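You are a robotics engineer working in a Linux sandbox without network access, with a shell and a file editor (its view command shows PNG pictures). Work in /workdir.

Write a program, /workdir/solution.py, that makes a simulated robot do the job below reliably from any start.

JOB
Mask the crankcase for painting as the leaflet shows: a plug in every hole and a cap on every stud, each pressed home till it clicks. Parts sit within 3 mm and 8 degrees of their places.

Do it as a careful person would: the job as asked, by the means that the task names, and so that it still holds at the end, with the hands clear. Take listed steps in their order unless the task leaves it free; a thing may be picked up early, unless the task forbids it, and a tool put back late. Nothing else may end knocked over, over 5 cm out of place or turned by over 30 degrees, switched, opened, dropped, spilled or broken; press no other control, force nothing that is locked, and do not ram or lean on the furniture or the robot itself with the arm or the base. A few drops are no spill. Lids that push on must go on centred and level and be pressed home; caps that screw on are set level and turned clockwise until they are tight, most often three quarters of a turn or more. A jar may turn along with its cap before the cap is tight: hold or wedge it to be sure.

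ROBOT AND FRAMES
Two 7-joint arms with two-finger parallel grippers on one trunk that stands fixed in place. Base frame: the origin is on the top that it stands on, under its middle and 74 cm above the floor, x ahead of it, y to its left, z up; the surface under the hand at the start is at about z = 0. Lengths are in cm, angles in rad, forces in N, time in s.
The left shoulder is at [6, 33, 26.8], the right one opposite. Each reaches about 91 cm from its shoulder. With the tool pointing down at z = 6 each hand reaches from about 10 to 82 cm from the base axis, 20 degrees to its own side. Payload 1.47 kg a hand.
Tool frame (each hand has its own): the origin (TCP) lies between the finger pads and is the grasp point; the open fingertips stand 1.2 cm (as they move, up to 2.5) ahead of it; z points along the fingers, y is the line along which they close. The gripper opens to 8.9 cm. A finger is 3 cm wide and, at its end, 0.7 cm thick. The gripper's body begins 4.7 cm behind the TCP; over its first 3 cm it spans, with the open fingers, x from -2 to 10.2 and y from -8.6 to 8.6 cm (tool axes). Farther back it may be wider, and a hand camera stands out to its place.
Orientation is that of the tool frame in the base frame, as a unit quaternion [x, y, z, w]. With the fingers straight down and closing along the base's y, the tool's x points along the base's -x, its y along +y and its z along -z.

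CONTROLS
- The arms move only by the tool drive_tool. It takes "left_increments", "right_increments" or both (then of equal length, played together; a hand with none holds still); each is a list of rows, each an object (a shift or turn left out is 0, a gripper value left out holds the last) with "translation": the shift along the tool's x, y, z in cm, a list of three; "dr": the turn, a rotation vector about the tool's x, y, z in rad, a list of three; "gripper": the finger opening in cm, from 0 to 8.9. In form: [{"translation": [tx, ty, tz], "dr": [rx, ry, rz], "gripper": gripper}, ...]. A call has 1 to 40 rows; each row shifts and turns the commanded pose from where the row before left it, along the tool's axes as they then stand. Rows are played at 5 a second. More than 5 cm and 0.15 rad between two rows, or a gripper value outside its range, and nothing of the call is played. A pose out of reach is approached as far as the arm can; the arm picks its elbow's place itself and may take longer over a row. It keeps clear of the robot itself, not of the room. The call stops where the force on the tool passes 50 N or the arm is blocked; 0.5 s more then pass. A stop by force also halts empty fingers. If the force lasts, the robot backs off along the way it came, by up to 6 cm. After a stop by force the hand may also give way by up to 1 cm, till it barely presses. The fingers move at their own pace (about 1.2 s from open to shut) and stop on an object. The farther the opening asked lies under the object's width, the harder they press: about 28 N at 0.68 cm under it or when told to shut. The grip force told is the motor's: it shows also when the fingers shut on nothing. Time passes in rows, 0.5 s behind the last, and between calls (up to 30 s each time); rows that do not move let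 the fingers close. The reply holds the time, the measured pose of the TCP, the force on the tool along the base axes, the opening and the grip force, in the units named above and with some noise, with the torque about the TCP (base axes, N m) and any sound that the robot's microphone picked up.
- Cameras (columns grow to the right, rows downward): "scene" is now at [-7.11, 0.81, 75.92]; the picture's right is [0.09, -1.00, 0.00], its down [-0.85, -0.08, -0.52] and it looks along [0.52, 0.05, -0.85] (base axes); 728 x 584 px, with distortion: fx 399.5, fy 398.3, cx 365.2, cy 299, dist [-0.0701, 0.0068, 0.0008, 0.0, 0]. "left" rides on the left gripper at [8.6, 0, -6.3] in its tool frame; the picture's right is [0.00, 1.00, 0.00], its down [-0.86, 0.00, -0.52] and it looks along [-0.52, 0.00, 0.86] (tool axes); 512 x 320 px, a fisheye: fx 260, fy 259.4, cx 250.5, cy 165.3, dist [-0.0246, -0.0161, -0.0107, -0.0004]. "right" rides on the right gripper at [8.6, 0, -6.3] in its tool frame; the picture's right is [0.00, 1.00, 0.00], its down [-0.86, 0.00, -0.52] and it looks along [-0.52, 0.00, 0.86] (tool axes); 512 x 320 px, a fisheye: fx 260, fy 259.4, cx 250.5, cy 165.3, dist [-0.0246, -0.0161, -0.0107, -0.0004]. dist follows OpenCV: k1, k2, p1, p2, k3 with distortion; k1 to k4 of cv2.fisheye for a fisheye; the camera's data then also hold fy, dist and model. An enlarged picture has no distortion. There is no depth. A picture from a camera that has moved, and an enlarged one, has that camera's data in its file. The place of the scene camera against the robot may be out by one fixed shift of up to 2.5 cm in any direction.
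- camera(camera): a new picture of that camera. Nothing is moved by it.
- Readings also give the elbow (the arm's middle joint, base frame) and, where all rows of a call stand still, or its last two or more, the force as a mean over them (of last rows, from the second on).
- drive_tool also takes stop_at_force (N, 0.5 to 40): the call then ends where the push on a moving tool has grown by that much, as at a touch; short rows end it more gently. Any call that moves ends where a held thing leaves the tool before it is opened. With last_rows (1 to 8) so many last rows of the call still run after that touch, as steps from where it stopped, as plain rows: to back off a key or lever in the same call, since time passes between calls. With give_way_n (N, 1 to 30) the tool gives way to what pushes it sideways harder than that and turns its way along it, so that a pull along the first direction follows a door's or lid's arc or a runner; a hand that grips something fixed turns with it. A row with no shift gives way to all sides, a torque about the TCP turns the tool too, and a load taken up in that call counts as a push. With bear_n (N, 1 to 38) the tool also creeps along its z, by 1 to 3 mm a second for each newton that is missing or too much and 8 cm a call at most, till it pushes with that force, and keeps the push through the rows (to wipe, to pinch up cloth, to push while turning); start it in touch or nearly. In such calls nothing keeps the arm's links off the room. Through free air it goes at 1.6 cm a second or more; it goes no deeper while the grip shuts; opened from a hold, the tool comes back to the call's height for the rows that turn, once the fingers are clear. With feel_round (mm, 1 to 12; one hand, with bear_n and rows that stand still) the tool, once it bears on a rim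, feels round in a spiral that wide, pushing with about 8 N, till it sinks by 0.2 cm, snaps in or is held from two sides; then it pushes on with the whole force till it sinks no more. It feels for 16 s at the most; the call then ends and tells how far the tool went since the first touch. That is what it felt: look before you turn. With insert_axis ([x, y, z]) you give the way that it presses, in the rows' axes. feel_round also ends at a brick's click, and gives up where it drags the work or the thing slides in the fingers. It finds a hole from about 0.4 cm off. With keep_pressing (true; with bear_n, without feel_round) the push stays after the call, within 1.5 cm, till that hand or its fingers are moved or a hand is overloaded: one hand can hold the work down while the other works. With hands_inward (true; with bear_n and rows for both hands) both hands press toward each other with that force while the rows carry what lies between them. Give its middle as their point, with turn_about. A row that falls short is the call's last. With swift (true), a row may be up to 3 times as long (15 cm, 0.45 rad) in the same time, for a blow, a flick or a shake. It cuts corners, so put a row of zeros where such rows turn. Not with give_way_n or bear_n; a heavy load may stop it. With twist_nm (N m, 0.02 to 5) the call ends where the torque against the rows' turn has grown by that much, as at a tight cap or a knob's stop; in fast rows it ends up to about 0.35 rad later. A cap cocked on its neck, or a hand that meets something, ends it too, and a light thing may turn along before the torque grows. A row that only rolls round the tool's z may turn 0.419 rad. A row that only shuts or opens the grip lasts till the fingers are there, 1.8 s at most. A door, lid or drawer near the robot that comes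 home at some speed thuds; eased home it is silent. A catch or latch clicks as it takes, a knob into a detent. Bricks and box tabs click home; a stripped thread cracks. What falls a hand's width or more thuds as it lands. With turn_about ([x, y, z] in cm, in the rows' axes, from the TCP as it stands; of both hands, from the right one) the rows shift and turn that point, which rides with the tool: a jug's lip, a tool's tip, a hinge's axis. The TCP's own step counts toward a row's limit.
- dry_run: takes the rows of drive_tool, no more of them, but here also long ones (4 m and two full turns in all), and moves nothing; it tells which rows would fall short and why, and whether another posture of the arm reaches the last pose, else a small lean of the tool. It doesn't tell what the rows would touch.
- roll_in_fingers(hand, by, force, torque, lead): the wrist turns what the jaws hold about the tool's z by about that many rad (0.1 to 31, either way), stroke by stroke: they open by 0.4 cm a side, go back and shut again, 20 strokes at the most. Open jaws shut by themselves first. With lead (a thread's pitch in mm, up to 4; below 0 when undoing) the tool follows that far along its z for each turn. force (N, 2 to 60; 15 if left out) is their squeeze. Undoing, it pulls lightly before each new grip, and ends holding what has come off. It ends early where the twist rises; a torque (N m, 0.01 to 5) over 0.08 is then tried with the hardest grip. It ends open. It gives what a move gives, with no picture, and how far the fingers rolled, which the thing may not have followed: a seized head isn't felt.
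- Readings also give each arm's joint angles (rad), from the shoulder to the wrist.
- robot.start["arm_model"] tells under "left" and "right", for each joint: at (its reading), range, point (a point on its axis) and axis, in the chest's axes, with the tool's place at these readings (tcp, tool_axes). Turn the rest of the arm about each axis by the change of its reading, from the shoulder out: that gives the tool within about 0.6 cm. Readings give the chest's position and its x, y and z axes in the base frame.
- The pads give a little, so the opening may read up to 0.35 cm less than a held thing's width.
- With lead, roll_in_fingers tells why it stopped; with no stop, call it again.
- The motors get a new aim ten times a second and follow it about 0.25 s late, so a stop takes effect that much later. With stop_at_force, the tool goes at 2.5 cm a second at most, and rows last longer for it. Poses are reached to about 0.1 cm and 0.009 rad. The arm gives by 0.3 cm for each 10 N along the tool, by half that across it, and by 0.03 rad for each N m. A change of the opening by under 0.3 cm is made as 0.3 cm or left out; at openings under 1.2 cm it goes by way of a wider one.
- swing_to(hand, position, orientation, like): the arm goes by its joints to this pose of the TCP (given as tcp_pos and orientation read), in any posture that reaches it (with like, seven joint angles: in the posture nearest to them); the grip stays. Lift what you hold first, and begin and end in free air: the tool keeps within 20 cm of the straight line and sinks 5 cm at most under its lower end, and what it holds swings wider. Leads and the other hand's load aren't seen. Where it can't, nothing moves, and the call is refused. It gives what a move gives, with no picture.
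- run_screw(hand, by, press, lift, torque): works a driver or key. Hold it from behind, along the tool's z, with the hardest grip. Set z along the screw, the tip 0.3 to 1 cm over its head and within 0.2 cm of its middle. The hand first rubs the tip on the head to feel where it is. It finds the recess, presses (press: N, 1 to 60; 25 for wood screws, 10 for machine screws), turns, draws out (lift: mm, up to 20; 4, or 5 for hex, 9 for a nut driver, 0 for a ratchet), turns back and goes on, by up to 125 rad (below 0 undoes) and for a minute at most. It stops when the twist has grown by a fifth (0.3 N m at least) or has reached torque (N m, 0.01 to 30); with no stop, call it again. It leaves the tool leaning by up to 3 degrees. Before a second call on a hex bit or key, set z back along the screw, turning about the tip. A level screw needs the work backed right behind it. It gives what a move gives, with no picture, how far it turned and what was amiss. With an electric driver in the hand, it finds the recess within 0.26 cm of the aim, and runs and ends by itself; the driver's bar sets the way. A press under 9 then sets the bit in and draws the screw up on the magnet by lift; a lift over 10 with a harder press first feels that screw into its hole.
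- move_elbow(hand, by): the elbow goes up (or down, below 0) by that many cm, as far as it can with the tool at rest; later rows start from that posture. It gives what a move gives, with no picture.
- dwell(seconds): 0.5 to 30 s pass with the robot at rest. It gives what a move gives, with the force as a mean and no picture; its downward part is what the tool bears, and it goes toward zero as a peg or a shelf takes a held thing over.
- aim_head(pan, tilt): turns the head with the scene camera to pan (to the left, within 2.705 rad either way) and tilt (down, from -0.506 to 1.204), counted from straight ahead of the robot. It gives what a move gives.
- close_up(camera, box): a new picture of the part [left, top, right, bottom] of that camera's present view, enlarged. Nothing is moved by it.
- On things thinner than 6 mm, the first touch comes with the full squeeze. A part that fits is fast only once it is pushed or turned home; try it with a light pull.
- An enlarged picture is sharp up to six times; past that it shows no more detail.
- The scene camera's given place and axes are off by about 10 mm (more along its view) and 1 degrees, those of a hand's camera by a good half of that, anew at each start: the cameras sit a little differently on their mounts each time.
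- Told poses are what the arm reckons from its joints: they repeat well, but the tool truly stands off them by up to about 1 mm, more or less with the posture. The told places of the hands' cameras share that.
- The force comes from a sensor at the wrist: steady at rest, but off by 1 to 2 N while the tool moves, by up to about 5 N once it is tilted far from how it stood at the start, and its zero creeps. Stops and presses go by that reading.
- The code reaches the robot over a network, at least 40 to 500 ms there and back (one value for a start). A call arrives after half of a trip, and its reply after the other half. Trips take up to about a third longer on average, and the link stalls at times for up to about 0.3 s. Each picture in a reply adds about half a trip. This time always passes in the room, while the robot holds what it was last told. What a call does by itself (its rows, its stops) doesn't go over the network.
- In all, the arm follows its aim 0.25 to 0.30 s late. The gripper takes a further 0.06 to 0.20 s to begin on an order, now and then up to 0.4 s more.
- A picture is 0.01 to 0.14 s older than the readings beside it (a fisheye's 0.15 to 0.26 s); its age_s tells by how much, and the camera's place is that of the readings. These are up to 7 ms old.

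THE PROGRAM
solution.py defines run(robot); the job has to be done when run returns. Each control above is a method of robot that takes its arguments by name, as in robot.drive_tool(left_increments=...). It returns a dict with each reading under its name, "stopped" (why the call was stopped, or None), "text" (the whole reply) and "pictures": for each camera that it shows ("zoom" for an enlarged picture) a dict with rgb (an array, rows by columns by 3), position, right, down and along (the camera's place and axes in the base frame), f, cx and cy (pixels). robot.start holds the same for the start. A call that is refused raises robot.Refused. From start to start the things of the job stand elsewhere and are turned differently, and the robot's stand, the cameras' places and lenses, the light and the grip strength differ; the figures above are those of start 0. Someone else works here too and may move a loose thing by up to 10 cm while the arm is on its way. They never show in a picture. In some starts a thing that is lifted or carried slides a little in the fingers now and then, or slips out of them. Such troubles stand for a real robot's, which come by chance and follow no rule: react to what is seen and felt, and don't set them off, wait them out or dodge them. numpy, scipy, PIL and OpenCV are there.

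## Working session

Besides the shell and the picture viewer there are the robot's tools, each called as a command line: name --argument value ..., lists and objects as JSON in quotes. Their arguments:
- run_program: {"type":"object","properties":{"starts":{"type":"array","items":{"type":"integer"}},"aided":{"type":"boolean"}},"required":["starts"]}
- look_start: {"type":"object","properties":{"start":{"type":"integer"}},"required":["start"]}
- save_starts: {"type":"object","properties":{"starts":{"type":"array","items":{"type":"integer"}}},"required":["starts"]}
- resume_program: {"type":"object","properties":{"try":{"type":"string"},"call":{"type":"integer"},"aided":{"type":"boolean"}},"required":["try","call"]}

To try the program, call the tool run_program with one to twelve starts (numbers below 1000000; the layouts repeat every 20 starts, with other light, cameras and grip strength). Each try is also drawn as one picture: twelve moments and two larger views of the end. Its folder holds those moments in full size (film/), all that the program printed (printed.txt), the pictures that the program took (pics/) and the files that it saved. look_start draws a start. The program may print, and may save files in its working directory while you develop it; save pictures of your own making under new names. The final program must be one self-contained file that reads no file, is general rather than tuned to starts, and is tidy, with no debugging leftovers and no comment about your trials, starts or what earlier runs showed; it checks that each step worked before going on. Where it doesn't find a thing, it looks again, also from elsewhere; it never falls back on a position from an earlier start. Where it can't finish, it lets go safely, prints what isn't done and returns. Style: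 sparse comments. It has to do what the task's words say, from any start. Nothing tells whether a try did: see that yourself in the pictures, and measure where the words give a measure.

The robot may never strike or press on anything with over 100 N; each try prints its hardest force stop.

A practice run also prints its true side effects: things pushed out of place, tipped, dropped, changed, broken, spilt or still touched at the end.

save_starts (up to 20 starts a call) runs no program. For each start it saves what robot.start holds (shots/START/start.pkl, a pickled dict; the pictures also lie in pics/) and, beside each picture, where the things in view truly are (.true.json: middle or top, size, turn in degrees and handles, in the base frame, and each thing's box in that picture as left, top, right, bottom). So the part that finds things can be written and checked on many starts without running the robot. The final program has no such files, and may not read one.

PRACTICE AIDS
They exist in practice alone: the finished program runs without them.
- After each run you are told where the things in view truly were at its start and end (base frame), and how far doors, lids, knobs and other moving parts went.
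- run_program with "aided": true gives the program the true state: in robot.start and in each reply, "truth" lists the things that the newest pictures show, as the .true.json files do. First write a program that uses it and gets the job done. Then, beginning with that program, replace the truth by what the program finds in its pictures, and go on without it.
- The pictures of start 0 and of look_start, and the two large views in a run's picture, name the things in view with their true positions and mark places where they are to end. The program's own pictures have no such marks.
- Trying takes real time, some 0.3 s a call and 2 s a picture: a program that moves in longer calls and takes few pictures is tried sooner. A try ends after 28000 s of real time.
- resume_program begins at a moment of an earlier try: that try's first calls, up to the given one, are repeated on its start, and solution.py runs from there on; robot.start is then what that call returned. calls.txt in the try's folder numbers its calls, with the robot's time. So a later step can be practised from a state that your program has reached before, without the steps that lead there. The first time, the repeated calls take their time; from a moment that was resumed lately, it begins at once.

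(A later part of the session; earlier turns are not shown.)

```bash
cd /workdir/src; cat e_vision.py f_grasp.py
```

```text
def sample(image, pixels):
    return map_coordinates(image, [pixels[..., 1], pixels[..., 0]], order=1, mode='nearest')


def nudged(T, change):
    return T @ pose(change[:3], change[3:])


class View:
    """An undistorted picture of a point; mount is the camera's true pose in its told one."""

    def __init__(self, picture, mount, point):
        self.rgb, self.point = picture['rgb'].astype(np.float32), point
        self.told = frame(picture['position'], picture['along'], picture['right'])
        self.T = self.told @ mount
        self.f, self.centre = picture['f'], np.array([picture['cx'], picture['cy']])
        self.grey = cv2.GaussianBlur(self.rgb.mean(2), (0, 0), 0.8)
        logs = np.log(cv2.GaussianBlur(self.rgb, (0, 0), 0.9) + 4)
        self.ratios = logs[..., 0] - logs[..., 1], logs[..., 1] - logs[..., 2]
        self.fields = {}

    def project(self, points, T=None):
        T = self.T if T is None else T
        local = (points - T[:3, 3]) @ T[:3, :3]
        return local[..., :2] / np.maximum(local[..., 2:], 0.1) * self.f + self.centre

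    def scale(self, point):
        """Pixels to the cm at that point."""
        return self.f / max((point - self.T[:3, 3]) @ self.T[:3, 2], 0.1)

    def shows(self, pixels, border=2):
        return ((pixels > border) & (pixels < np.array(self.grey.shape[::-1]) - 1 - border)).all(-1)

    def mask(self, kind):
        """Where the kind's colour is, with the paler pixels that no edge parts from it."""
        a, b = self.ratios
        sure = cv2.erode(kind.colour(a, b).astype(np.uint8), np.ones((3, 3)), iterations=2)
        maybe = cv2.dilate(kind.tinge(a, b).astype(np.uint8), np.ones((3, 3)))
        far = signed_distance(sure) > (kind.radius + 0.5) * self.scale(self.point)
        marks = np.where(sure, 2, (maybe == 0) | far).astype(np.int32)
        hues = np.dstack([80 * a + 110, 80 * b + 110, 15 * np.log(self.grey + 4)]).clip(0, 255).astype(np.uint8)
        marks = cv2.watershed(cv2.copyMakeBorder(hues, 1, 1, 1, 1, cv2.BORDER_REPLICATE), np.pad(marks, 1))
        return (marks[1:-1, 1:-1] == 2).astype(np.uint8)

    def field(self, kind):
        """Each pixel's distance from the edge of the kind's colour, below zero inside."""
        if kind not in self.fields:
            mask = self.mask(kind)
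            blobs = [c for c in cv2.findContours(mask, cv2.RETR_EXTERNAL, cv2.CHAIN_APPROX_NONE)[0] if len(c) > 12]
            mask = cv2.drawContours(mask * 0, blobs, -1, 1, cv2.FILLED)
            field = signed_distance(mask)
            if blobs:
                # The true edge lies where the colour is half way between that inside and that outside.
                inner, outer = (cv2.GaussianBlur(self.rgb * zone[..., None], (0, 0), 2.5)
                                / (cv2.GaussianBlur(zone.astype(np.float32), (0, 0), 2.5)[..., None] + 1e-6)
                                for zone in ((field < -2.5) & (field > -5), (field > 1.5) & (field < 4)))
                share = ((self.rgb - outer) * (inner - outer)).sum(2) / (((inner - outer) ** 2).sum(2) + 1e-3)
                band = (field > -2.5) & (field < 1.5)
                field = signed_distance(cv2.medianBlur(np.where(band, share > 0.5, mask).astype(np.uint8), 3))
            self.fields[kind] = cv2.GaussianBlur(field, (0, 0), 0.8)
        return self.fields[kind]


def close_up(robot, name, lens, camera, mount, point, size):
    x, y, z = apply(inverse(camera @ mount), point)
    off = np.arctan2(np.hypot(x, y), z) if lens.get('model') == 'fisheye' else np.hypot(x, y) / max(z, 1)
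    middle = unit([x, y]) * off * (1 + lens['dist'][0] * off ** 2) * lens['f'] + (lens['cx'], lens['cy'])
    whole = np.array(lens['rgb'].shape[1::-1])
    half = np.clip(lens['f'] * size / 2 / np.linalg.norm([x, y, z]), 45, whole[1] / 2 - 1)
    middle = np.clip(middle, half, whole - half)
    corners = np.r_[middle - half, middle + half].round().astype(int).tolist()
    return View(robot.close_up(camera=name, box=corners)['pictures']['zoom'], mount, point)


def signed_distance(mask):
    inner, outer = (cv2.distanceTransform(m, cv2.DIST_L2, 5).clip(0, 500) for m in (mask, 1 - mask))
    return outer - inner + mask - 0.5


def mosaic(views, images, T, xs, ys):
    """The images, one for each view, drawn on the plane z = 0 of T, rows along its x; NaN where it isn't seen."""
    points = apply(T, grid(xs, ys, [0]))
    whole = np.full(len(points), np.nan, np.float32)
    for view, image in zip(views, images):
        pixels = view.project(points)
        shown = view.shows(pixels)
        whole[shown] = sample(image, pixels[shown])
    return whole.reshape(len(xs), len(ys))


def find_holes(views, holes, height, middle, half, step, yaws, hidden=None):
    """The pose, within half of the middle, at which a pattern of dark holes fits best, and how well."""
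    count = int((np.hypot(holes[:, 0], holes[:, 1]) + holes[:, 3]).max() / step) + 1
    span = np.arange(-count, count + 1) * step
    xs, ys = (np.arange(m - h + span[0], m + h + span[-1], step) for m, h in zip(middle, half))
    flat = mosaic(views, [v.rgb[..., 1] for v in views], pose(Z * height), xs, ys)
    if hidden:
        flat[hidden(xs, ys)] = np.nan
    flat = np.log(cv2.GaussianBlur(np.nan_to_num(flat, nan=views[0].grey.mean()), (0, 0), 1) + 30)
    best = None, -np.inf
    for yaw in yaws:
        pattern = np.zeros((len(span), len(span)), np.float32)
        for (x, y), (inner, outer) in zip(holes[:, :2] @ pose(turn=Z * yaw)[:2, :2].T, holes[:, 2:]):
            distance = np.hypot(span[:, None] - x, span - y)
            for zone, weight in ((distance < inner, -1), ((distance > inner) & (distance < outer), 1)):
                pattern[zone] = weight / zone.sum() / len(holes)
        score = cv2.matchTemplate(flat, pattern, cv2.TM_CCORR)
        i, j = np.unravel_index(score.argmax(), score.shape)
        if score[i, j] > best[1]:
            best = pose((xs[i + count], ys[j + count], 0), Z * yaw), score[i, j]
    return best


def hole_edges(view, camera, case, reach):
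    """Points of the holes' edges in the case's frame, with the pixel found for each and the way across the edge."""
    rows = grid(np.arange(len(HOLES)), np.linspace(0, 2 * np.pi, 28, endpoint=False))
    hole, outward = HOLES[rows[:, 0].astype(int)], np.c_[np.cos(rows[:, 1]), np.sin(rows[:, 1]), 0 * rows[:, 1]]
    points = np.c_[hole[:, :2], np.full(len(hole), BOSS_TOP - 0.03)] + hole[:, 2:3] * outward
    pixels = view.project(apply(case, points[:, None] + outward[:, None] * np.linspace(-reach, reach, 31)[:, None]), camera)
    slope = np.gradient(gaussian_filter(sample(view.grey, pixels), (0, 1)), axis=1)
    best = slope.argmax(1)
    found = pixels[np.arange(len(best)), best]
    along = view.project(apply(case, points + 0.05 * np.cross(Z, outward)), camera) - pixels[:, 15]
    good = (best > 0) & (best < 30) & view.shows(found, 6) & (slope.max(1) > 0.4 * np.median(slope.max(1)))
    return points[good], found[good], unit(along[good, ::-1] * (1, -1))


def fit_case(views, case, mount, case_play, mount_play, reaches=(0.3, 0.2, 0.12, 0.08)):
    """Fits the crankcase's pose and the camera's mount to the holes' edges; the plays tell how free each is."""
    play = np.r_[case_play, mount_play]
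    x = np.zeros(12)
    for reach in reaches:
        edges = [hole_edges(v, v.told @ nudged(mount, x[6:] * play[6:]), nudged(case, x[:6] * play[:6]), reach)
                 for v in views]

        def misses(x):
            C, M = nudged(case, x[:6] * play[:6]), nudged(mount, x[6:] * play[6:])
            return np.concatenate([((v.project(apply(C, points), v.told @ M) - found) * across).sum(1) / v.scale(C[:3, 3])
                                   for v, (points, found, across) in zip(views, edges)] + [x * 0.03]) / 0.03

        fit = least_squares(misses, x, loss='soft_l1', max_nfev=12)
        x = fit.x
    return nudged(case, x[:6] * play[:6]), nudged(mount, x[6:] * play[6:]), np.median(np.abs(fit.fun)) * 0.03


def calibrate(views, case):
    """The crankcase's pose and the camera's mount from views of many sides, and how well they fit."""
    seen = []
    for view in views:
        T, _, height = max(((*find_holes([view], HOLES, z, case[:2, 3], (4.5, 4.5), 0.15, [rotvec(case)[2]]), z)
                            for z in BOSS_TOP + np.arange(-2.4, 2.5, 0.4)), key=lambda hit: hit[1])
        seen.append(T[:3, 3] + Z * (height - BOSS_TOP))
    A = np.vstack([np.c_[X, Y, -v.told[:3, :3]] for v in views])
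    x = least_squares(lambda x: A @ x - np.ravel(seen), np.r_[case[:2, 3], 0, 0, 0], loss='soft_l1', f_scale=0.1).x
    return fit_case(views, pose((*x[:2], 0), rotvec(case)), pose(x[2:]), (1, 1, 0, 0, 0, 0.05), [0.5] * 3 + [0.01] * 3)


def follow_case(before, after, case):
    """The crankcase's pose in the later view, from how its picture has moved."""
    points = grid(np.arange(-8, 8, 0.15), np.arange(-19, 8, 0.15), [BOSS_TOP - 0.5])
    points = points[case_outline(points[:, 0], points[:, 1]) < 0]

    def shades(view, image, T, points):
        values = sample(image, view.project(apply(T, points)))
        return (values - values.mean(-1, keepdims=True)) / (values.std(-1, keepdims=True) + 1e-3)

    def moved(x):
        return case @ pose((x[0], x[1], 0), Z * x[2] / 10)

    x = np.zeros(3)
    for blur in (0.5, 0.2, 0.08):
        old, new = (gaussian_filter(v.grey, blur * v.scale(v.point)) for v in (before, after))
        wanted, few = shades(before, old, case, points), slice(0, None, 47)
        if blur == 0.5 and (shades(after, new, case, points) * wanted).mean() < 0.6:
            guesses = grid(*[np.arange(-11, 11.1, 0.5)] * 2, np.arange(-5, 5.1, 1))
            x = max(guesses, key=lambda x: shades(after, new, moved(x), points[few]) @ wanted[few])
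        fit = least_squares(lambda x: shades(after, new, moved(x), points) - wanted, x, loss='cauchy', f_scale=0.1)
        x = fit.x
    return moved(x) if np.median(np.abs(fit.fun)) < 0.4 else case


def shows_colour(view, part):
    a, b = (sample(ratio, view.project(apply(part.T, 0.7 * part.kind.rings[0]))) for ratio in view.ratios)
    return part.kind.tinge(a, b).mean() > 0.15


def outline(kind, T, view):
    """Points of the part, in its own frame, that lie on its silhouette."""
    hulls, points = [], []
    for ring in kind.rings:
        pixels = view.project(apply(T, ring)).astype(np.float32)
        order = cv2.convexHull(pixels, returnPoints=False)[:, 0]
        loop = np.r_[order, order[0]]
        length = np.r_[0, np.cumsum(np.linalg.norm(np.diff(pixels[loop], axis=0), axis=1))]
        at = np.arange(0, length[-1], 0.07 * view.scale(T[:3, 3]))
        hulls.append(pixels[order])
        points.append(np.stack([np.interp(at, length, c) for c in ring[loop].T], 1))
    return np.reshape([p for i, piece in enumerate(points) for p, pixel in zip(piece, view.project(apply(T, piece)))
                       if all(cv2.pointPolygonTest(hull, tuple(pixel), False) < 0 for hull in hulls[:i] + hulls[i + 1:])],
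                      (-1, 3))


def fit_part(kind, T, views, play=np.ones(6), axes=np.eye(4), rounds=(0.3, 0.1, 0.04, 0.03)):
    """Fits the part's silhouettes to its colour. Play: how far it may shift along, and turn about, the axes."""
    pivot, x = frame(apply(T, kind.middle), axes[:3, 2], axes[:3, 0]), np.zeros(6)
    local = inverse(pivot) @ T

    def placed(x):
        return nudged(pivot, x * play) @ local

    def misses(x):
        T = placed(x)
        return np.concatenate([sample(v.field(kind), v.project(apply(T, p))) / v.scale(T[:3, 3])
                               for v, p in zip(views, outlines)])

    for tolerance in rounds:
        outlines = [outline(kind, placed(x), v) for v in views]
        outlines = [p[v.shows(v.project(apply(placed(x), p)))] for v, p in zip(views, outlines)]
        for _ in range(3):
            miss = misses(x)
            J = np.stack([(misses(x + 0.004 * e) - miss) / 0.004 for e in np.eye(6)], 1)
            weight = 1 / (1 + (miss / tolerance) ** 2)
            x -= np.linalg.solve(J.T * weight @ J + 0.01 * np.eye(6), J.T * weight @ miss + 0.01 * x).clip(-0.3, 0.3)
    miss = misses(x)
    return Part(kind, placed(x), np.abs(miss).clip(0, 0.12).mean() if len(miss) > 30 else 1)


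def end_on(part, eyes):
    """From -1 where the eye looks at the part's top to 1 where it looks at the other end."""
    return unit(eyes - part.middle) @ part.T[:3, 2]


def right_way_round(cap, view):
    """The cap, turned end for end if the end in view is hollow where it should be closed, or the reverse."""
    mouth = end_on(cap, view.T[:3, 3]) > 0
    circle = np.array([heading(a) for a in np.arange(24) * np.pi / 12])
    inner, rim = (np.median(sample(view.grey, view.project(apply(cap.T, r * circle + Z * CAP.length * mouth))))
                  for r in (0.2, 0.57))
    return cap if (inner < 0.82 * rim) == mouth else Part(CAP, cap.reversed, cap.error)


def best_pose(kind, point, views, gap):
    """The pose, of all ways to stand or lie near the point, that fits the views best."""
    axes = [Z, -Z] + [heading(a) * np.cos(rise) + Z * np.sin(rise)
                      for rise in (-0.7, 0, 0.7) for a in np.arange(0, 6.28, 0.785 if rise else 0.393)]
    guesses = []
    for axis in axes:
        T = frame(point - axis * (kind.length - kind.grip_length / 2 - 0.65), axis, (0.3, 0.7, 0.2))
        guesses.append(fit_part(kind, T, views, rounds=(0.3,)))
    fits = [fit_part(kind, g.T, views) for g in sorted(guesses, key=lambda g: g.error)[:4]]
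    best = min(fits, key=lambda p: p.error)
    fits.append(fit_part(kind, best.reversed, views))
    return min(fits, key=lambda p: p.error + 0.02 * np.clip(abs(gap(p)) - 0.15, 0, 1))


def parts_near(views, point, reach, known, gap):
    """The parts that all the views show within reach of the point, but for the known ones."""
    span = np.arange(-reach, reach, 0.2)
    cells = grid(point[0] + span, point[1] + span, np.arange(0.5, 7.5, 0.25))
    pixels = [v.project(cells) for v in views]
    seen = np.all([v.shows(p) for v, p in zip(views, pixels)], 0)
    cells, pixels = cells[seen], [p[seen] for p in pixels]
    parts = []
    for kind in KINDS if len(cells) else ():
        depth = np.array([-sample(v.field(kind), p) / v.scale(point) for v, p in zip(views, pixels)])
        inside = depth.min(0) > 0.3
        spots, depth = cells[inside], depth.min(0)[inside] + 0.3 * depth.mean(0)[inside]
        taken = [p for p in known if p.kind is kind]
        while len(spots):
            if not taken:
                seed = spots[depth > depth.max() - 0.05]
                seed = seed[np.linalg.norm(seed - spots[depth.argmax()], axis=1) < 1.3].mean(0)
                part = best_pose(kind, seed, views, gap)
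                parts.append(part)
                depth[np.linalg.norm(spots - seed, axis=1) < 1.4] = 0
            else:
                part = taken.pop()
            covered = np.zeros(len(spots), bool)
            for view in views:
                hull = cv2.convexHull(view.project(apply(part.T, kind.surface)).astype(np.float32))
                covered |= [cv2.pointPolygonTest(hull, tuple(p), False) > 0 for p in view.project(spots)]
            keep = ~covered & (depth > 0)
            spots, depth = spots[keep], depth[keep]
    return parts


def leaning(tools):
    """The cost of these poses of the tool for not pointing straight down."""
    tilt, askew = np.arccos(np.clip(-tools[:, 2, 2], -1, 1)), np.abs(tools[:, 2, 1])
    return np.where((tilt < 1.07) & (askew < 0.65), 0.8 * tilt ** 2 + 2.5 * askew, np.inf)


class Grasps:
    """Ways to hold a kind of part: its poses G in the tool frame, the widths held, the costs of poor holds and
    those of putting it down. Slack is how much farther the fingers may shut."""

    def __init__(self, G, width, cost, later, slack=0.5):
        keep = np.isfinite(cost + later)
        self.G, self.width, self.cost, self.later, self.slack = G[keep], width[keep], cost[keep], later[keep], slack


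@cache
def true_grasps(kind):
    """The holds in which the part keeps its pose: those to seat it, and those to set it down."""
    angles = np.radians(np.r_[-180:-60:15, -60:60:7.5, 60:180:15])
    rows = []
    for number, piece in enumerate(kind.pieces if kind is not SMALL else kind.pieces[:1]):
        (low, _), (high, radius) = piece.min(0), piece.max(0)
        tip = fingertip(2 * radius)
        axis = np.linspace(low + 0.1, high, 30)[:, None] * Z
        spots = (0.35, 0.75, 1.25)[:2 + (kind is CAP)] if number == 0 else [(low + high) / 2]
        holds = [pose((x, 0, tip - depth), Y * angle) @ pose(-Z * at)
                 for angle, x, depth, at in grid(angles, (-1.2, -0.9, -0.5, 0, 0.5, 0.9, 1.2), (0.25, 0.4, 0.55, 0.8), spots)]
        # A lying part is taken with a corner of the pads, which reaches below its axis.
        holds += [pose((-PAD, 0, tip), Y * angle) @ pose((depth, 0, -at))
                  for angle, depth, at in grid(np.radians([30, 37.5, 45, 52.5]), radius - np.array([0.16, 0.28]),
                                               np.arange(0.25, high - 0.5, 0.15)) if number == 0]
        for G in holds:
            line = apply(G, axis)
            inside = np.minimum(PAD - np.abs(line[:, 0]), tip - line[:, 2])
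            contact = (inside > 0.05).mean() * (high - low - 0.1)
            cost = 1.5 * max(1.2 - contact, 0) + 4 * max(0.5 - inside.max(), 0) + 0.1 * abs(line[15, 0]) + 2 * (number > 0)
            rows.append((G, 2 * radius, cost, number == 0 and G[2, 2] > 0.6))
    for turn, x, depth in grid((-np.pi / 2, np.pi / 2), (-1.2, -0.7, 0, 0.7, 1.2), (0.3, 0.5)):
        G = pose((x, 0, fingertip(kind.length) - depth), X * turn) @ pose(-kind.middle)
        rows.append((G, kind.length, 2.5 + 0.3 * abs(x) - depth, False))
    G, width, cost, seats = (np.array(column) for column in zip(*rows))

    # The fingers must miss the part's wider pieces, and the boss or the board that it is brought to.
    gap, boss, rest = np.zeros(len(G)), np.zeros(len(G)), np.full(len(G), np.inf)
    under = kind.seat_height - BOSS_TOP
    for w in np.unique(width):
        same, hand = width == w, hand_balls(w + 0.1, True)
        points = apply(inverse(G[same]), hand[:, :3])
        wider = [s for s, p in zip(kind.solids(np.eye(4)), kind.pieces) if p[:, 1].max() > w / 2 + 0.01]
        gap[same] = clearance(wider if w != kind.length else [], points, hand[:, 3])
        boss[same] = clearance([cylinder(np.eye(4), 1, under, 9), cylinder(np.eye(4), 50, under + 1.5, 9)], points, hand[:, 3])
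        for tilt, extra in kind.rests:
            for roll in np.arange(4) * np.pi / 2:
                T = kind.resting(np.zeros(3), tilt, X) @ pose(turn=Z * roll)
                free = (apply(T, points)[..., 2] - hand[:, 3]).min(1) > 0.1
                rest[same] = np.minimum(rest[same], np.where(free, extra + leaning(T @ inverse(G[same])), np.inf))
    cost = np.where(gap > 0.05, cost + 3 * np.maximum(0.25 - gap, 0), np.inf)
    return Grasps(G, width, cost, np.where(seats & (boss > 0.12), 0, np.inf)), Grasps(G, width, cost, rest)


@cache
def rough_grasps(kind):
    """Holds for tight places, which pinch the part at any slant; it may turn in them."""
    profile = np.vstack([(0, 0), *kind.pieces, (kind.length, 0)])
    profile = np.vstack([np.linspace(a, b, int(np.linalg.norm(b - a) / 0.1) + 2)[1:] for a, b in zip(profile, profile[1:])])
    skin = np.array([r * heading(a) + Z * z for z, r in profile for a in np.arange(32) * np.pi / 16])
    offsets = grid(np.arange(-1.8, 1.9, 0.3), np.arange(-0.3, 0.8, 0.15))
    rows = []
    for skew, angle in np.radians(grid(range(-90, 91, 15), range(0, 360, 15))):
        G = pose(turn=Y * angle) @ pose(turn=X * skew) @ pose(-kind.middle)
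        x, y, z = apply(G, skin).T
        width = np.ceil(np.ptp(y) * 5 - 0.01) / 5
        inside = np.minimum(PAD - np.abs(x + offsets[:, :1]), offsets[:, 1:] - z)
        outer, inner = (np.where(inside > m, y, -9).max(1) - np.where(inside > m, y, 9).min(1) for m in (0, 0.2))
        for (aside, depth), span, slope in zip(offsets, inner, outer - inner):
            if span > 1 and slope < 0.22 and (abs(skew) < 1.5 or angle == 0):
                cost = 6 * slope + 0.5 * (width - span) + abs(np.sin(2 * skew)) + 3 * max(0.4 - min(PAD - abs(aside), depth), 0)
                rows.append((pose((aside, -(y.min() + y.max()) / 2, fingertip(width) - depth)) @ G, width, cost, 0))
    return Grasps(*(np.array(column) for column in zip(*rows)), slack=9)


class Option:
    """A way for a hand to be at a part: the grasp, the tool's pose there and the posture above it."""

    def __init__(self, cost, grasp, G, width, opening, place, tool, q):
        self.cost, self.grasp, self.G, self.width, self.opening = cost, grasp, G, width, opening
        self.place, self.tool, self.q, self.least = place, tool, q, width


def backed_off(tools, distance):
    """The poses moved as nearly upwards as keeps the part between the fingers."""
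    y = tools[..., :3, 1]
    moved = tools.copy()
    moved[..., :3, 3] += distance * unit(Z - y * y[..., 2:])
    return moved


def hand_gap(solids, tools, width):
    hand = hand_balls(width, True)
    return clearance(solids, apply(tools, hand[:, :3]), hand[:, 3], 0.6)


def finger_room(solids, tools, width):
    """For each pose of the tool the opening to come with, and a cost for tightness; infinite where it won't go."""
    free = np.arange(len(tools))
    for way in (0, 0.6, 1.5):
        free = free[hand_gap(solids, backed_off(tools[free], way), width + 0.5 * (way > 0)) > 0.09]
    extras = np.array([1.2, 0.8, 0.5])
    spare = np.array([np.minimum(hand_gap(solids, raised(tools[free], 0.35), width + extra) - 0.35,
                                 4 * (hand_gap(solids, tools[free], width + extra) - 0.08)) for extra in extras])
    losses = np.full((len(extras), len(tools)), np.inf)
    losses[:, free] = np.where(spare > -0.28, 6 * np.maximum(-spare, 0) + np.array([[0], [0.3], [0.9]]), np.inf)
    return width + extras[losses.argmin(0)], losses.min(0)


def arm_room(hand, tools, travel):
    """The postures above these poses of the tool from which it can go down, each with its pose's index and a cost."""
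    q, index = hand.postures(raised(backed_off(tools, 2), 2.5))
    if not len(q):
        return []
    low, valid = hand.solve(tools[index], q)
    gaps, change = np.minimum(hand.room(q, hand_balls(3)), hand.room(low, BODY_BALLS) + 0.5), np.abs(low - q).max(1)
    costs = (hand.strain(q, travel) + hand.strain(low, travel)) / 2 + 0.6 * np.maximum(2.5 - gaps, 0) + change
    return [(q[i], index[i], costs[i]) for i in np.flatnonzero(valid & (gaps > 1.1) & (change < 0.7))]


def options(hand, G, widths, costs, places, place_costs, solids, travel=0.12, count=36):
    """Ways, the best first, to have a part at one of the places in one of the grasps G."""
    rolls = np.array([pose(turn=Z * a) for a in np.arange(24) * np.pi / 12])
    place, roll, grasp = grid(range(len(places)), range(len(rolls)), range(len(G))).T
    tools = (places[:, None, None] @ rolls[:, None] @ inverse(G)).reshape(-1, 4, 4)
    cost, width = costs[grasp] + place_costs[place] + leaning(tools), widths[grasp]
    for w in np.unique(widths):
        same = np.flatnonzero(np.isfinite(cost) & (width == w))
        corners = grid((-1.55, 1.55), (-w / 2 - 0.7, w / 2 + 0.7), [fingertip(w)])
        cost[same[clearance(solids, apply(tools[same], corners), np.zeros(4), 0.2) < 0.09]] = np.inf
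    live = np.argsort(cost)[:np.isfinite(cost).sum()]

    # Poses at one place that are turned alike form a group; the arm is tried on the best of each.
    group, opening = np.zeros(len(tools), int), np.zeros(len(tools))
    group[live] = np.unique(np.c_[place[live], (tools[live, :3, 1:3] * 20).round().reshape(-1, 6)], axis=0,
                            return_inverse=True)[1].ravel()
    waiting, found = [], []
    for chunks_left in range(40)[::-1]:
        chunk, live = live[:400], live[400:]
        for w in np.unique(width[chunk]):
            same = chunk[width[chunk] == w]
            opening[same], loss = finger_room(solids, tools[same], w)
            cost[same] += loss
        waiting += [i for i in chunk if np.isfinite(cost[i])]
        best = sorted({group[i]: i for i in sorted(waiting, key=lambda i: -cost[i])}.values(), key=lambda i: cost[i])
        while best and (len(best) >= count or not len(live) or not chunks_left):
            batch, best = best[:count], best[count:]
            for q, index, extra in arm_room(hand, tools[batch], travel):
                i = batch[index]
                found.append(Option(cost[i] + extra, grasp[i], G[grasp[i]], width[i], opening[i], place[i], tools[i], q))
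            live, waiting = live[~np.isin(group[live], group[batch])], best
            if len(found) > 8:
                return sorted(found, key=lambda o: o.cost)
    return sorted(found, key=lambda o: o.cost)
```

```bash
cd /workdir/src; cat g_station.py h_cell.py
```

```text
def find_board(views, case):
    """The wooden board under the crankcase: its pose, with x away from the robot, and its half sizes."""
    step = 0.15
    xs, ys = np.arange(6, case[0, 3] + 35, step), np.arange(-65, 55, step) + case[1, 3]
    warmth = mosaic(views, [v.ratios[0] + v.ratios[1] for v in views], pose(Z * BOARD_TOP), xs, ys)
    away = case_outline(*apply(inverse(case), grid(xs, ys, [0])).T[:2]).reshape(warmth.shape)
    wood, metal = np.nanmedian(warmth[(away > 3) & (away < 7)]), np.nanmedian(warmth[away < -1])
    mask = ((warmth > 0.55 * wood + 0.45 * metal) & (warmth < wood + 0.45) | (away < 3)).astype(np.uint8)
    mask = cv2.morphologyEx(mask, cv2.MORPH_OPEN, cv2.getStructuringElement(cv2.MORPH_ELLIPSE, (21, 21)))
    contour = max(cv2.findContours(mask, cv2.RETR_EXTERNAL, cv2.CHAIN_APPROX_NONE)[0], key=cv2.contourArea)[:, 0]
    edge = np.c_[xs[contour[:, 1]], ys[contour[:, 0]], np.zeros(len(contour))]
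    yaw = (np.radians(cv2.minAreaRect(edge[:, :2].astype(np.float32))[2]) + np.pi / 4) % (np.pi / 2) - np.pi / 4
    local = apply(pose(turn=-Z * yaw), edge)[:, :2]
    low, high = (np.array([np.median(c[np.abs(c - end(c)) < 0.6]) for c in local.T]) for end in (np.min, np.max))
    return pose(turn=Z * yaw) @ pose((*(low + high) / 2, 0)), (high - low + step) / 2


def find_rack(views, case, board, half):
    def over_case(x, y):
        return case_outline(*apply(inverse(case), grid(x, y, [0])).T[:2]).reshape(len(x), len(y)) < 2.5

    T, score = find_holes(views, RACK_HOLES, RACK_TOP, board[:2, 3], half, 0.2, np.arange(0, np.pi, 0.06), over_case)
    T, score = find_holes(views, RACK_HOLES, RACK_TOP, T[:2, 3], (1, 1), 0.08, rotvec(T)[2] + np.arange(-4, 5) * 0.01)
    return [box(T, (-8.15, -4.15, 0), (8.15, 4.15, RACK_TOP))] if score > 0.15 else []


def find_leaflet(views, board, half):
    """The leaflet, which leans back behind the board."""
    greys = [v.grey for v in views]
    xs, ys = half[0] + np.arange(0.5, 9, 0.1), np.arange(-half[1] - 8, half[1] + 8, 0.15)
    rise = np.gradient(gaussian_filter(np.nanmean(np.log(mosaic(views, greys, board, xs, ys) + 10), 1), 1.5))
    foot = xs[np.argmax(rise > 0.6 * rise.max())]
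    T = board @ pose((foot - 0.7, 0, 0), Y * -np.pi / 3)
    flat = np.log(mosaic(views, greys, T, np.arange(1.4, 7.4, 0.2), ys) + 10)
    lines = np.nan_to_num(np.median(np.abs(np.gradient(flat, axis=1)), 0))
    sides = ys[lines > 0.3 * lines.max()]
    face = np.array([(1.9, sides.min(), 0), (31, sides.min(), 0), (31, sides.max(), 0), (1.9, sides.max(), 0)])
    return box(T, (0.55, sides.min() - 0.3, -8), (31, sides.max() + 0.3, 0)), apply(T, face)


TABLE = box(np.eye(4), (-50, -200, -20), (200, 200, 0))
COLUMN = [box(np.eye(4), (-12, -5, 0), (9, 5, 30)), box(np.eye(4), (-14, -6, 0), (4, 6, 85))]
PARKED = (-0.15, -1, 0, 2, 0, 2)


def walls(far, right=-47, left=47):
    """The bounds that the arms keep within."""
    return [box(np.eye(4), low, high) for low, high in (((far, -200, 0), (300, 200, 200)),
            ((-100, -300, 0), (200, min(right, -47), 200)), ((-100, max(left, 47), 0), (200, 300, 200)))]


def count_near(points, point, reach):
    return sum(np.linalg.norm(point - p, axis=-1) < reach for p in points)


class Cell:
    """The robot with what it knows of its surroundings."""

    def __init__(self, robot):
        self.robot, self.state = robot, robot.start
        self.snaps = 0
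        self.rng = np.random.default_rng(2)
        self.floors, self.bounds = [TABLE], walls(62) + [box(np.eye(4), (20, -200, 0), (200, 200, 20))]
        self.loose, self.seated, self.blanks = [], [], []
        self.lens, self.mount = robot.start['pictures']['scene'], np.eye(4)
        self.right, self.left = self.hands = Hand(self, 'right'), Hand(self, 'left')
        self.open_seats = {kind: list(kind.seats) for kind in KINDS}
        self.case = self.board = self.half = self.rack = self.leaflet = self.last_view = self.stages = None

    def note(self, reply):
        self.state = reply
        self.snaps += any('heard' in line and ('snap' in line or 'click' in line) for line in reply['text'].split('\n'))

    def other(self, hand):
        return self.left if hand is self.right else self.right

    def solids(self):
        return self.floors + self.bounds + COLUMN + [s for part in self.loose + self.seated for s in part.solids()]

    def park(self, hand):
        if np.abs(hand.q[:6] - PARKED).max() > 0.3:
            hand.travel(np.r_[PARKED, np.clip(hand.q[6], -2.6, 2.6)])

    def overview(self, point, size):
        camera = frame(self.lens['position'], self.lens['along'], self.lens['right'])
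        return close_up(self.robot, 'scene', self.lens, camera, self.mount, point, size)

    def overviews(self):
        for hand in self.hands:
            self.park(hand)
        return [self.overview(self.case[:3, 3] + (3, y, 0), 50) for y in (-38, -5, 28)]

    def set_up(self):
        for hand in self.hands:
            hand.grip(5)
            self.park(hand)
        self.case = self.find_case()
        x, y = self.case[:2, 3]
        self.bounds = walls(x + 31, y - 60, y + 50) + [box(np.eye(4), (x + 17, -200, 0), (200, 200, 32)),
                                                       box(np.eye(4), (x - 22, -200, 0), (200, 200, 8))]
        self.calibrate_hand(self.right)
        self.case = self.right.case
        self.calibrate_scene()
        views = self.overviews()
        self.board, self.half = find_board(views, self.case)
        self.rack, self.last_view = find_rack(views, self.case, self.board, self.half), views[1]
        self.move_case(np.eye(4))
        stand, self.leaflet = find_leaflet(views, self.board, self.half)
        x, y = self.board[:2, 3]
        self.bounds = walls(x + self.half[0] + 18, y - self.half[1] - 22, y + self.half[1] + 22) + [stand]
        self.loose = self.patches(views)
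        self.calibrate_hand(self.left)

    def move_case(self, change):
        self.case, self.stages = change @ self.case, None
        self.floors = [TABLE, box(self.board, (*-self.half, 0), (*self.half, BOARD_TOP)), *case_solids(self.case), *self.rack]
        for part in self.seated:
            part.T = change @ part.T
        for hand in self.hands:
            if hand.case is not None:
                hand.case = change @ hand.case

    def find_case(self):
        for pan, tilt in ((None, None), (0, 1), (0.4, 0.9), (-0.4, 0.9), (0, 0.7)):
            if pan is not None:
                self.note(self.robot.aim_head(pan=pan, tilt=tilt))
                self.lens = self.robot.camera(camera='scene')['pictures']['scene']
            middle = np.array([36, 40 * (pan or 0), 0])
            T, score = find_holes([self.overview(middle, 100)], HOLES, BOSS_TOP, middle[:2], (25, 45), 0.2,
                                  np.arange(-45, 45) * 0.07)
            if score > 0.22:
                return T
        raise Trouble('the crankcase is not to be seen')

    def calibrate_hand(self, hand):
        """Looks at the crankcase from all sides, to learn its place and how the hand's camera sits."""
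        self.park(self.other(hand))
        sides = (3.1, 0), (3.1, 0.4), (1.6, 0), (0, -0.3), (-1.6, 0), (-1.6, 0.4), (-2.4, -0.4)
        for turn in (0, 0.5, -0.5):
            views = []
            for n, (yaw, lean) in enumerate(sides):
                point = apply(self.case, np.array([0, -12 * (n % 2), BOSS_TOP]))
                try:
                    hand.reach([hand.sighting(point, distance, yaw + turn + extra, lean=lean)
                                for distance in (17, 21) for extra in (0, 0.4, -0.4)], [0, 0.3, 0.3, 0.5, 0.8, 0.8])
                except Trouble:
                    continue
                views.append(hand.look(point, 20))
            if len(views) >= 5:
                hand.case, hand.mount, error = calibrate(views, self.case)
                if error < 0.05:
                    return self.park(hand)
        raise Trouble('the crankcase could not be measured')

    def calibrate_scene(self):
        view = self.overview(apply(self.case, np.array([0, -6, 4])), 26)
        T, _, height = max(((*find_holes([view], HOLES, z, self.case[:2, 3], (6, 6), 0.15, [rotvec(self.case)[2]]), z)
                            for z in BOSS_TOP + np.arange(-5, 5.1, 0.5)), key=lambda hit: hit[1])
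        mount = inverse(view.told) @ pose(self.case[:3, 3] - T[:3, 3] - Z * (height - BOSS_TOP)) @ view.told
        self.mount = fit_case([view], self.case, mount, np.zeros(6), [1] * 3 + [0.017] * 3)[1]

    def patches(self, views):
        """The loose parts, roughly, from the patches of their colours."""
        found = []
        for view in views:
            free = np.ones(view.grey.shape, np.uint8)
            for points in [self.leaflet] + [apply(p.T, p.kind.surface) for p in self.seated]:
                if (apply(inverse(view.T), points)[:, 2] > 1).all():
                    hull = cv2.convexHull(view.project(points).round().astype(np.int32))
                    cv2.fillConvexPoly(free, hull, 0)
                    cv2.polylines(free, [hull], True, 0, int(0.7 * view.scale(points[0])) + 1)
            for kind in KINDS:
                mask = cv2.morphologyEx(kind.colour(*view.ratios) * free, cv2.MORPH_OPEN, np.ones((3, 3)))
                _, _, stats, middles = cv2.connectedComponentsWithStats(mask)
                for area, middle in zip(stats[1:, 4], middles[1:]):
                    point = self.ground(view, middle)
                    share = area / view.scale(point) ** 2 / (kind.radius * kind.length)
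                    if 0.3 < share < 7 and view.shows(middle) and -5 < point[0] < 80 and abs(point[1]) < 75:
                        found.append((share, Part(kind, pose(point - kind.middle))))
        parts = []
        for _, part in sorted(found, key=lambda item: -item[0]):
            if (all(p.kind is not part.kind or np.linalg.norm(p.middle - part.middle) > 1.5 for p in parts)
                    and count_near(self.blanks, part.middle, 1) < 3):
                parts.append(part)
        return parts

    def ground(self, view, pixel):
        """Where the ray through the pixel comes as near to a floor as a part's middle is."""
        ray = view.T[:3, :3] @ np.r_[(pixel - view.centre) / view.f, 1]
        points = view.T[:3, 3] + ray * ((np.arange(7, 0.5, -0.1) - view.T[2, 3]) / min(ray[2], -0.01))[:, None]
        return points[np.argmax(clearance(self.floors, points[:, None] - 0.9 * Z, np.zeros(1)) < 0.05)]

    def survey(self):
        """Looks whether the crankcase has moved, whether the seated parts are there, and where the loose ones are."""
        views = self.overviews()
        case = follow_case(self.last_view, views[1], self.case)
        self.last_view = views[1]
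        if np.abs(apply(case, HOLES[:, :3]) - apply(self.case, HOLES[:, :3])).max() > 0.07:
            self.move_case(case @ inverse(self.case))
        for part in [p for p in self.seated if not shows_colour(views[1], p)]:
            self.seated.remove(part)
            self.open_seats[part.kind].append(apply(inverse(self.right.case), part.T[:3, 3])[:2])
        self.loose = self.patches(views)

    def search(self, kind):
        """Looks for a part of this kind farther off, and with the hands."""
        def adopt(views):
            new = [p for p in self.patches(views) if p.kind is kind
                   and all(np.linalg.norm(p.middle - q.middle) > 2 for q in self.loose if q.kind is kind)]
            self.loose += new
            return new

        if adopt([self.overview(np.array([x, y, 0]), 55) for x in (10, 55) for y in (-55, -18, 18, 55)]):
            return
        for y, x in grid((-1, 0.35, -0.35, 1), (0.9, 0, -0.9)) * self.half[::-1]:
            point = apply(self.board, np.array([x, y, 2]))
            hand = self.left if point[1] > 8 else self.right
            self.park(self.other(hand))
            try:
                hand.reach([hand.sighting(point, 27, yaw, ahead) for yaw in np.arange(8) * np.pi / 4 for ahead in (0.3, 0.5)],
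                           self.rng.uniform(0, 1, 16))
            except Trouble:
                continue
            if adopt([hand.look(point, 34)]):
                return
        raise Trouble(f'no {kind.name} is to be seen')

    def gap(self, part):
        """How far the part's lowest edge is above the nearest floor that it could rest on."""
        x, y, _ = part.middle
        levels = np.array([s.z1 for s in self.floors if s.distance(np.array([x, y, s.z1])) < part.kind.radius + 1])
        gaps = apply(part.T, part.kind.surface)[:, 2].min() - levels
        return gaps[np.abs(gaps).argmin()]

    def rested(self, part, views):
        """The part fitted again as standing or lying on a floor, or None if it doesn't."""
        kind = part.kind
        tilt = min((0, kind.lying, np.pi), key=lambda t: abs(t - part.tilt))
        towards = unit(part.T[:3, 2] * (1, 1, 0) + 1e-6 * X)
        T = kind.resting(part.middle, tilt, towards)
        T[:3, 3] += part.middle - apply(T, kind.middle)
        gap = self.gap(Part(kind, T))
        if abs(tilt - part.tilt) > 0.25 or abs(gap) > 0.35:
            return None
        rested = fit_part(kind, raised(T, -gap), views, (1, 1, 0, 0, 0, 1))
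        return rested if rested.error < part.error + 0.015 else None

    def choose_view(self, hand, point, size, poses, costs):
        """Looks at the point from the best of these poses, and not past something that hides it."""
        eyes = (poses @ hand.seat)[:, :3, 3]
        sights = point + unit(eyes - point)[:, None] * np.arange(1.5, 9, 0.5)[:, None]
        hidden = 3 * np.maximum(1 - clearance(self.floors + self.bounds, sights, np.zeros(15)), 0)
        hand.reach(poses, costs(eyes) + hidden + self.rng.uniform(0, 0.3, len(poses)))
        return hand.look(point, size)

    def inspect(self, hand, kind, point):
        """Looks at the point from two sides; gives the part of that kind which lies there."""
        self.park(self.other(hand))
        rays = (0.3, -0.42), (0.3, 0), (0.3, 0.42), (0.05, 0.2), (0.05, -0.2), (0.55, 0)
        poses = np.array([hand.sighting(point, 17, yaw, *ray) for yaw in np.arange(8) * np.pi / 4 for ray in rays])
        views = []

        def alike(eyes):
            return sum(5 * np.maximum(0.7 - angle_between(eyes - point, v.T[:3, 3] - point), 0) for v in views)

        for _ in range(2):
            views.append(self.choose_view(hand, point, 13, poses, alike))
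        parts = parts_near(views, point, 5, self.seated, self.gap)
        if all(p.kind is not kind for p in parts):
            self.blanks.append(point)
        parts = [self.rested(p, views) or p for p in parts if p.error < 0.07]
        self.loose = parts + [p for p in self.loose if np.linalg.norm((p.middle - point)[:2]) > 2
                              and all(q.kind is not p.kind or np.linalg.norm(q.middle - p.middle) > 2 for q in parts)]
        parts = [p for p in parts if p.kind is kind and p.error < 0.045]
        if not parts:
            raise Trouble('it is not where it seemed to be')
        part = min(parts, key=lambda p: np.linalg.norm(p.middle - point))
        if kind is CAP:
            part.T = self.find_mouth(hand, part, views)
        return part

    def find_mouth(self, hand, cap, views):
        """The cap's pose with its mouth the right way round, from a look at one of its ends."""
        view = max(views, key=lambda v: abs(end_on(cap, v.T[:3, 3])))
        if abs(end_on(cap, view.T[:3, 3])) < 0.6:
            yaws = np.arctan2(cap.T[1, 2], cap.T[0, 2]) + np.array([0, 0.4, -0.4, 3.14, 2.74, 3.54])
            poses = np.array([hand.sighting(cap.middle, 16, yaw, 0.55, lean=lean) for yaw in yaws for lean in (0, -0.25)])
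            view = self.choose_view(hand, cap.middle, 6, poses, lambda eyes: -4 * np.abs(end_on(cap, eyes)))
        seen = fit_part(CAP, cap.T, [view], (1, 1, 0, 0, 0, 1))
        if seen.error > 0.045:
            raise Trouble('its end is not to be seen')
        return cap.T if right_way_round(seen, view) is seen else cap.reversed
```

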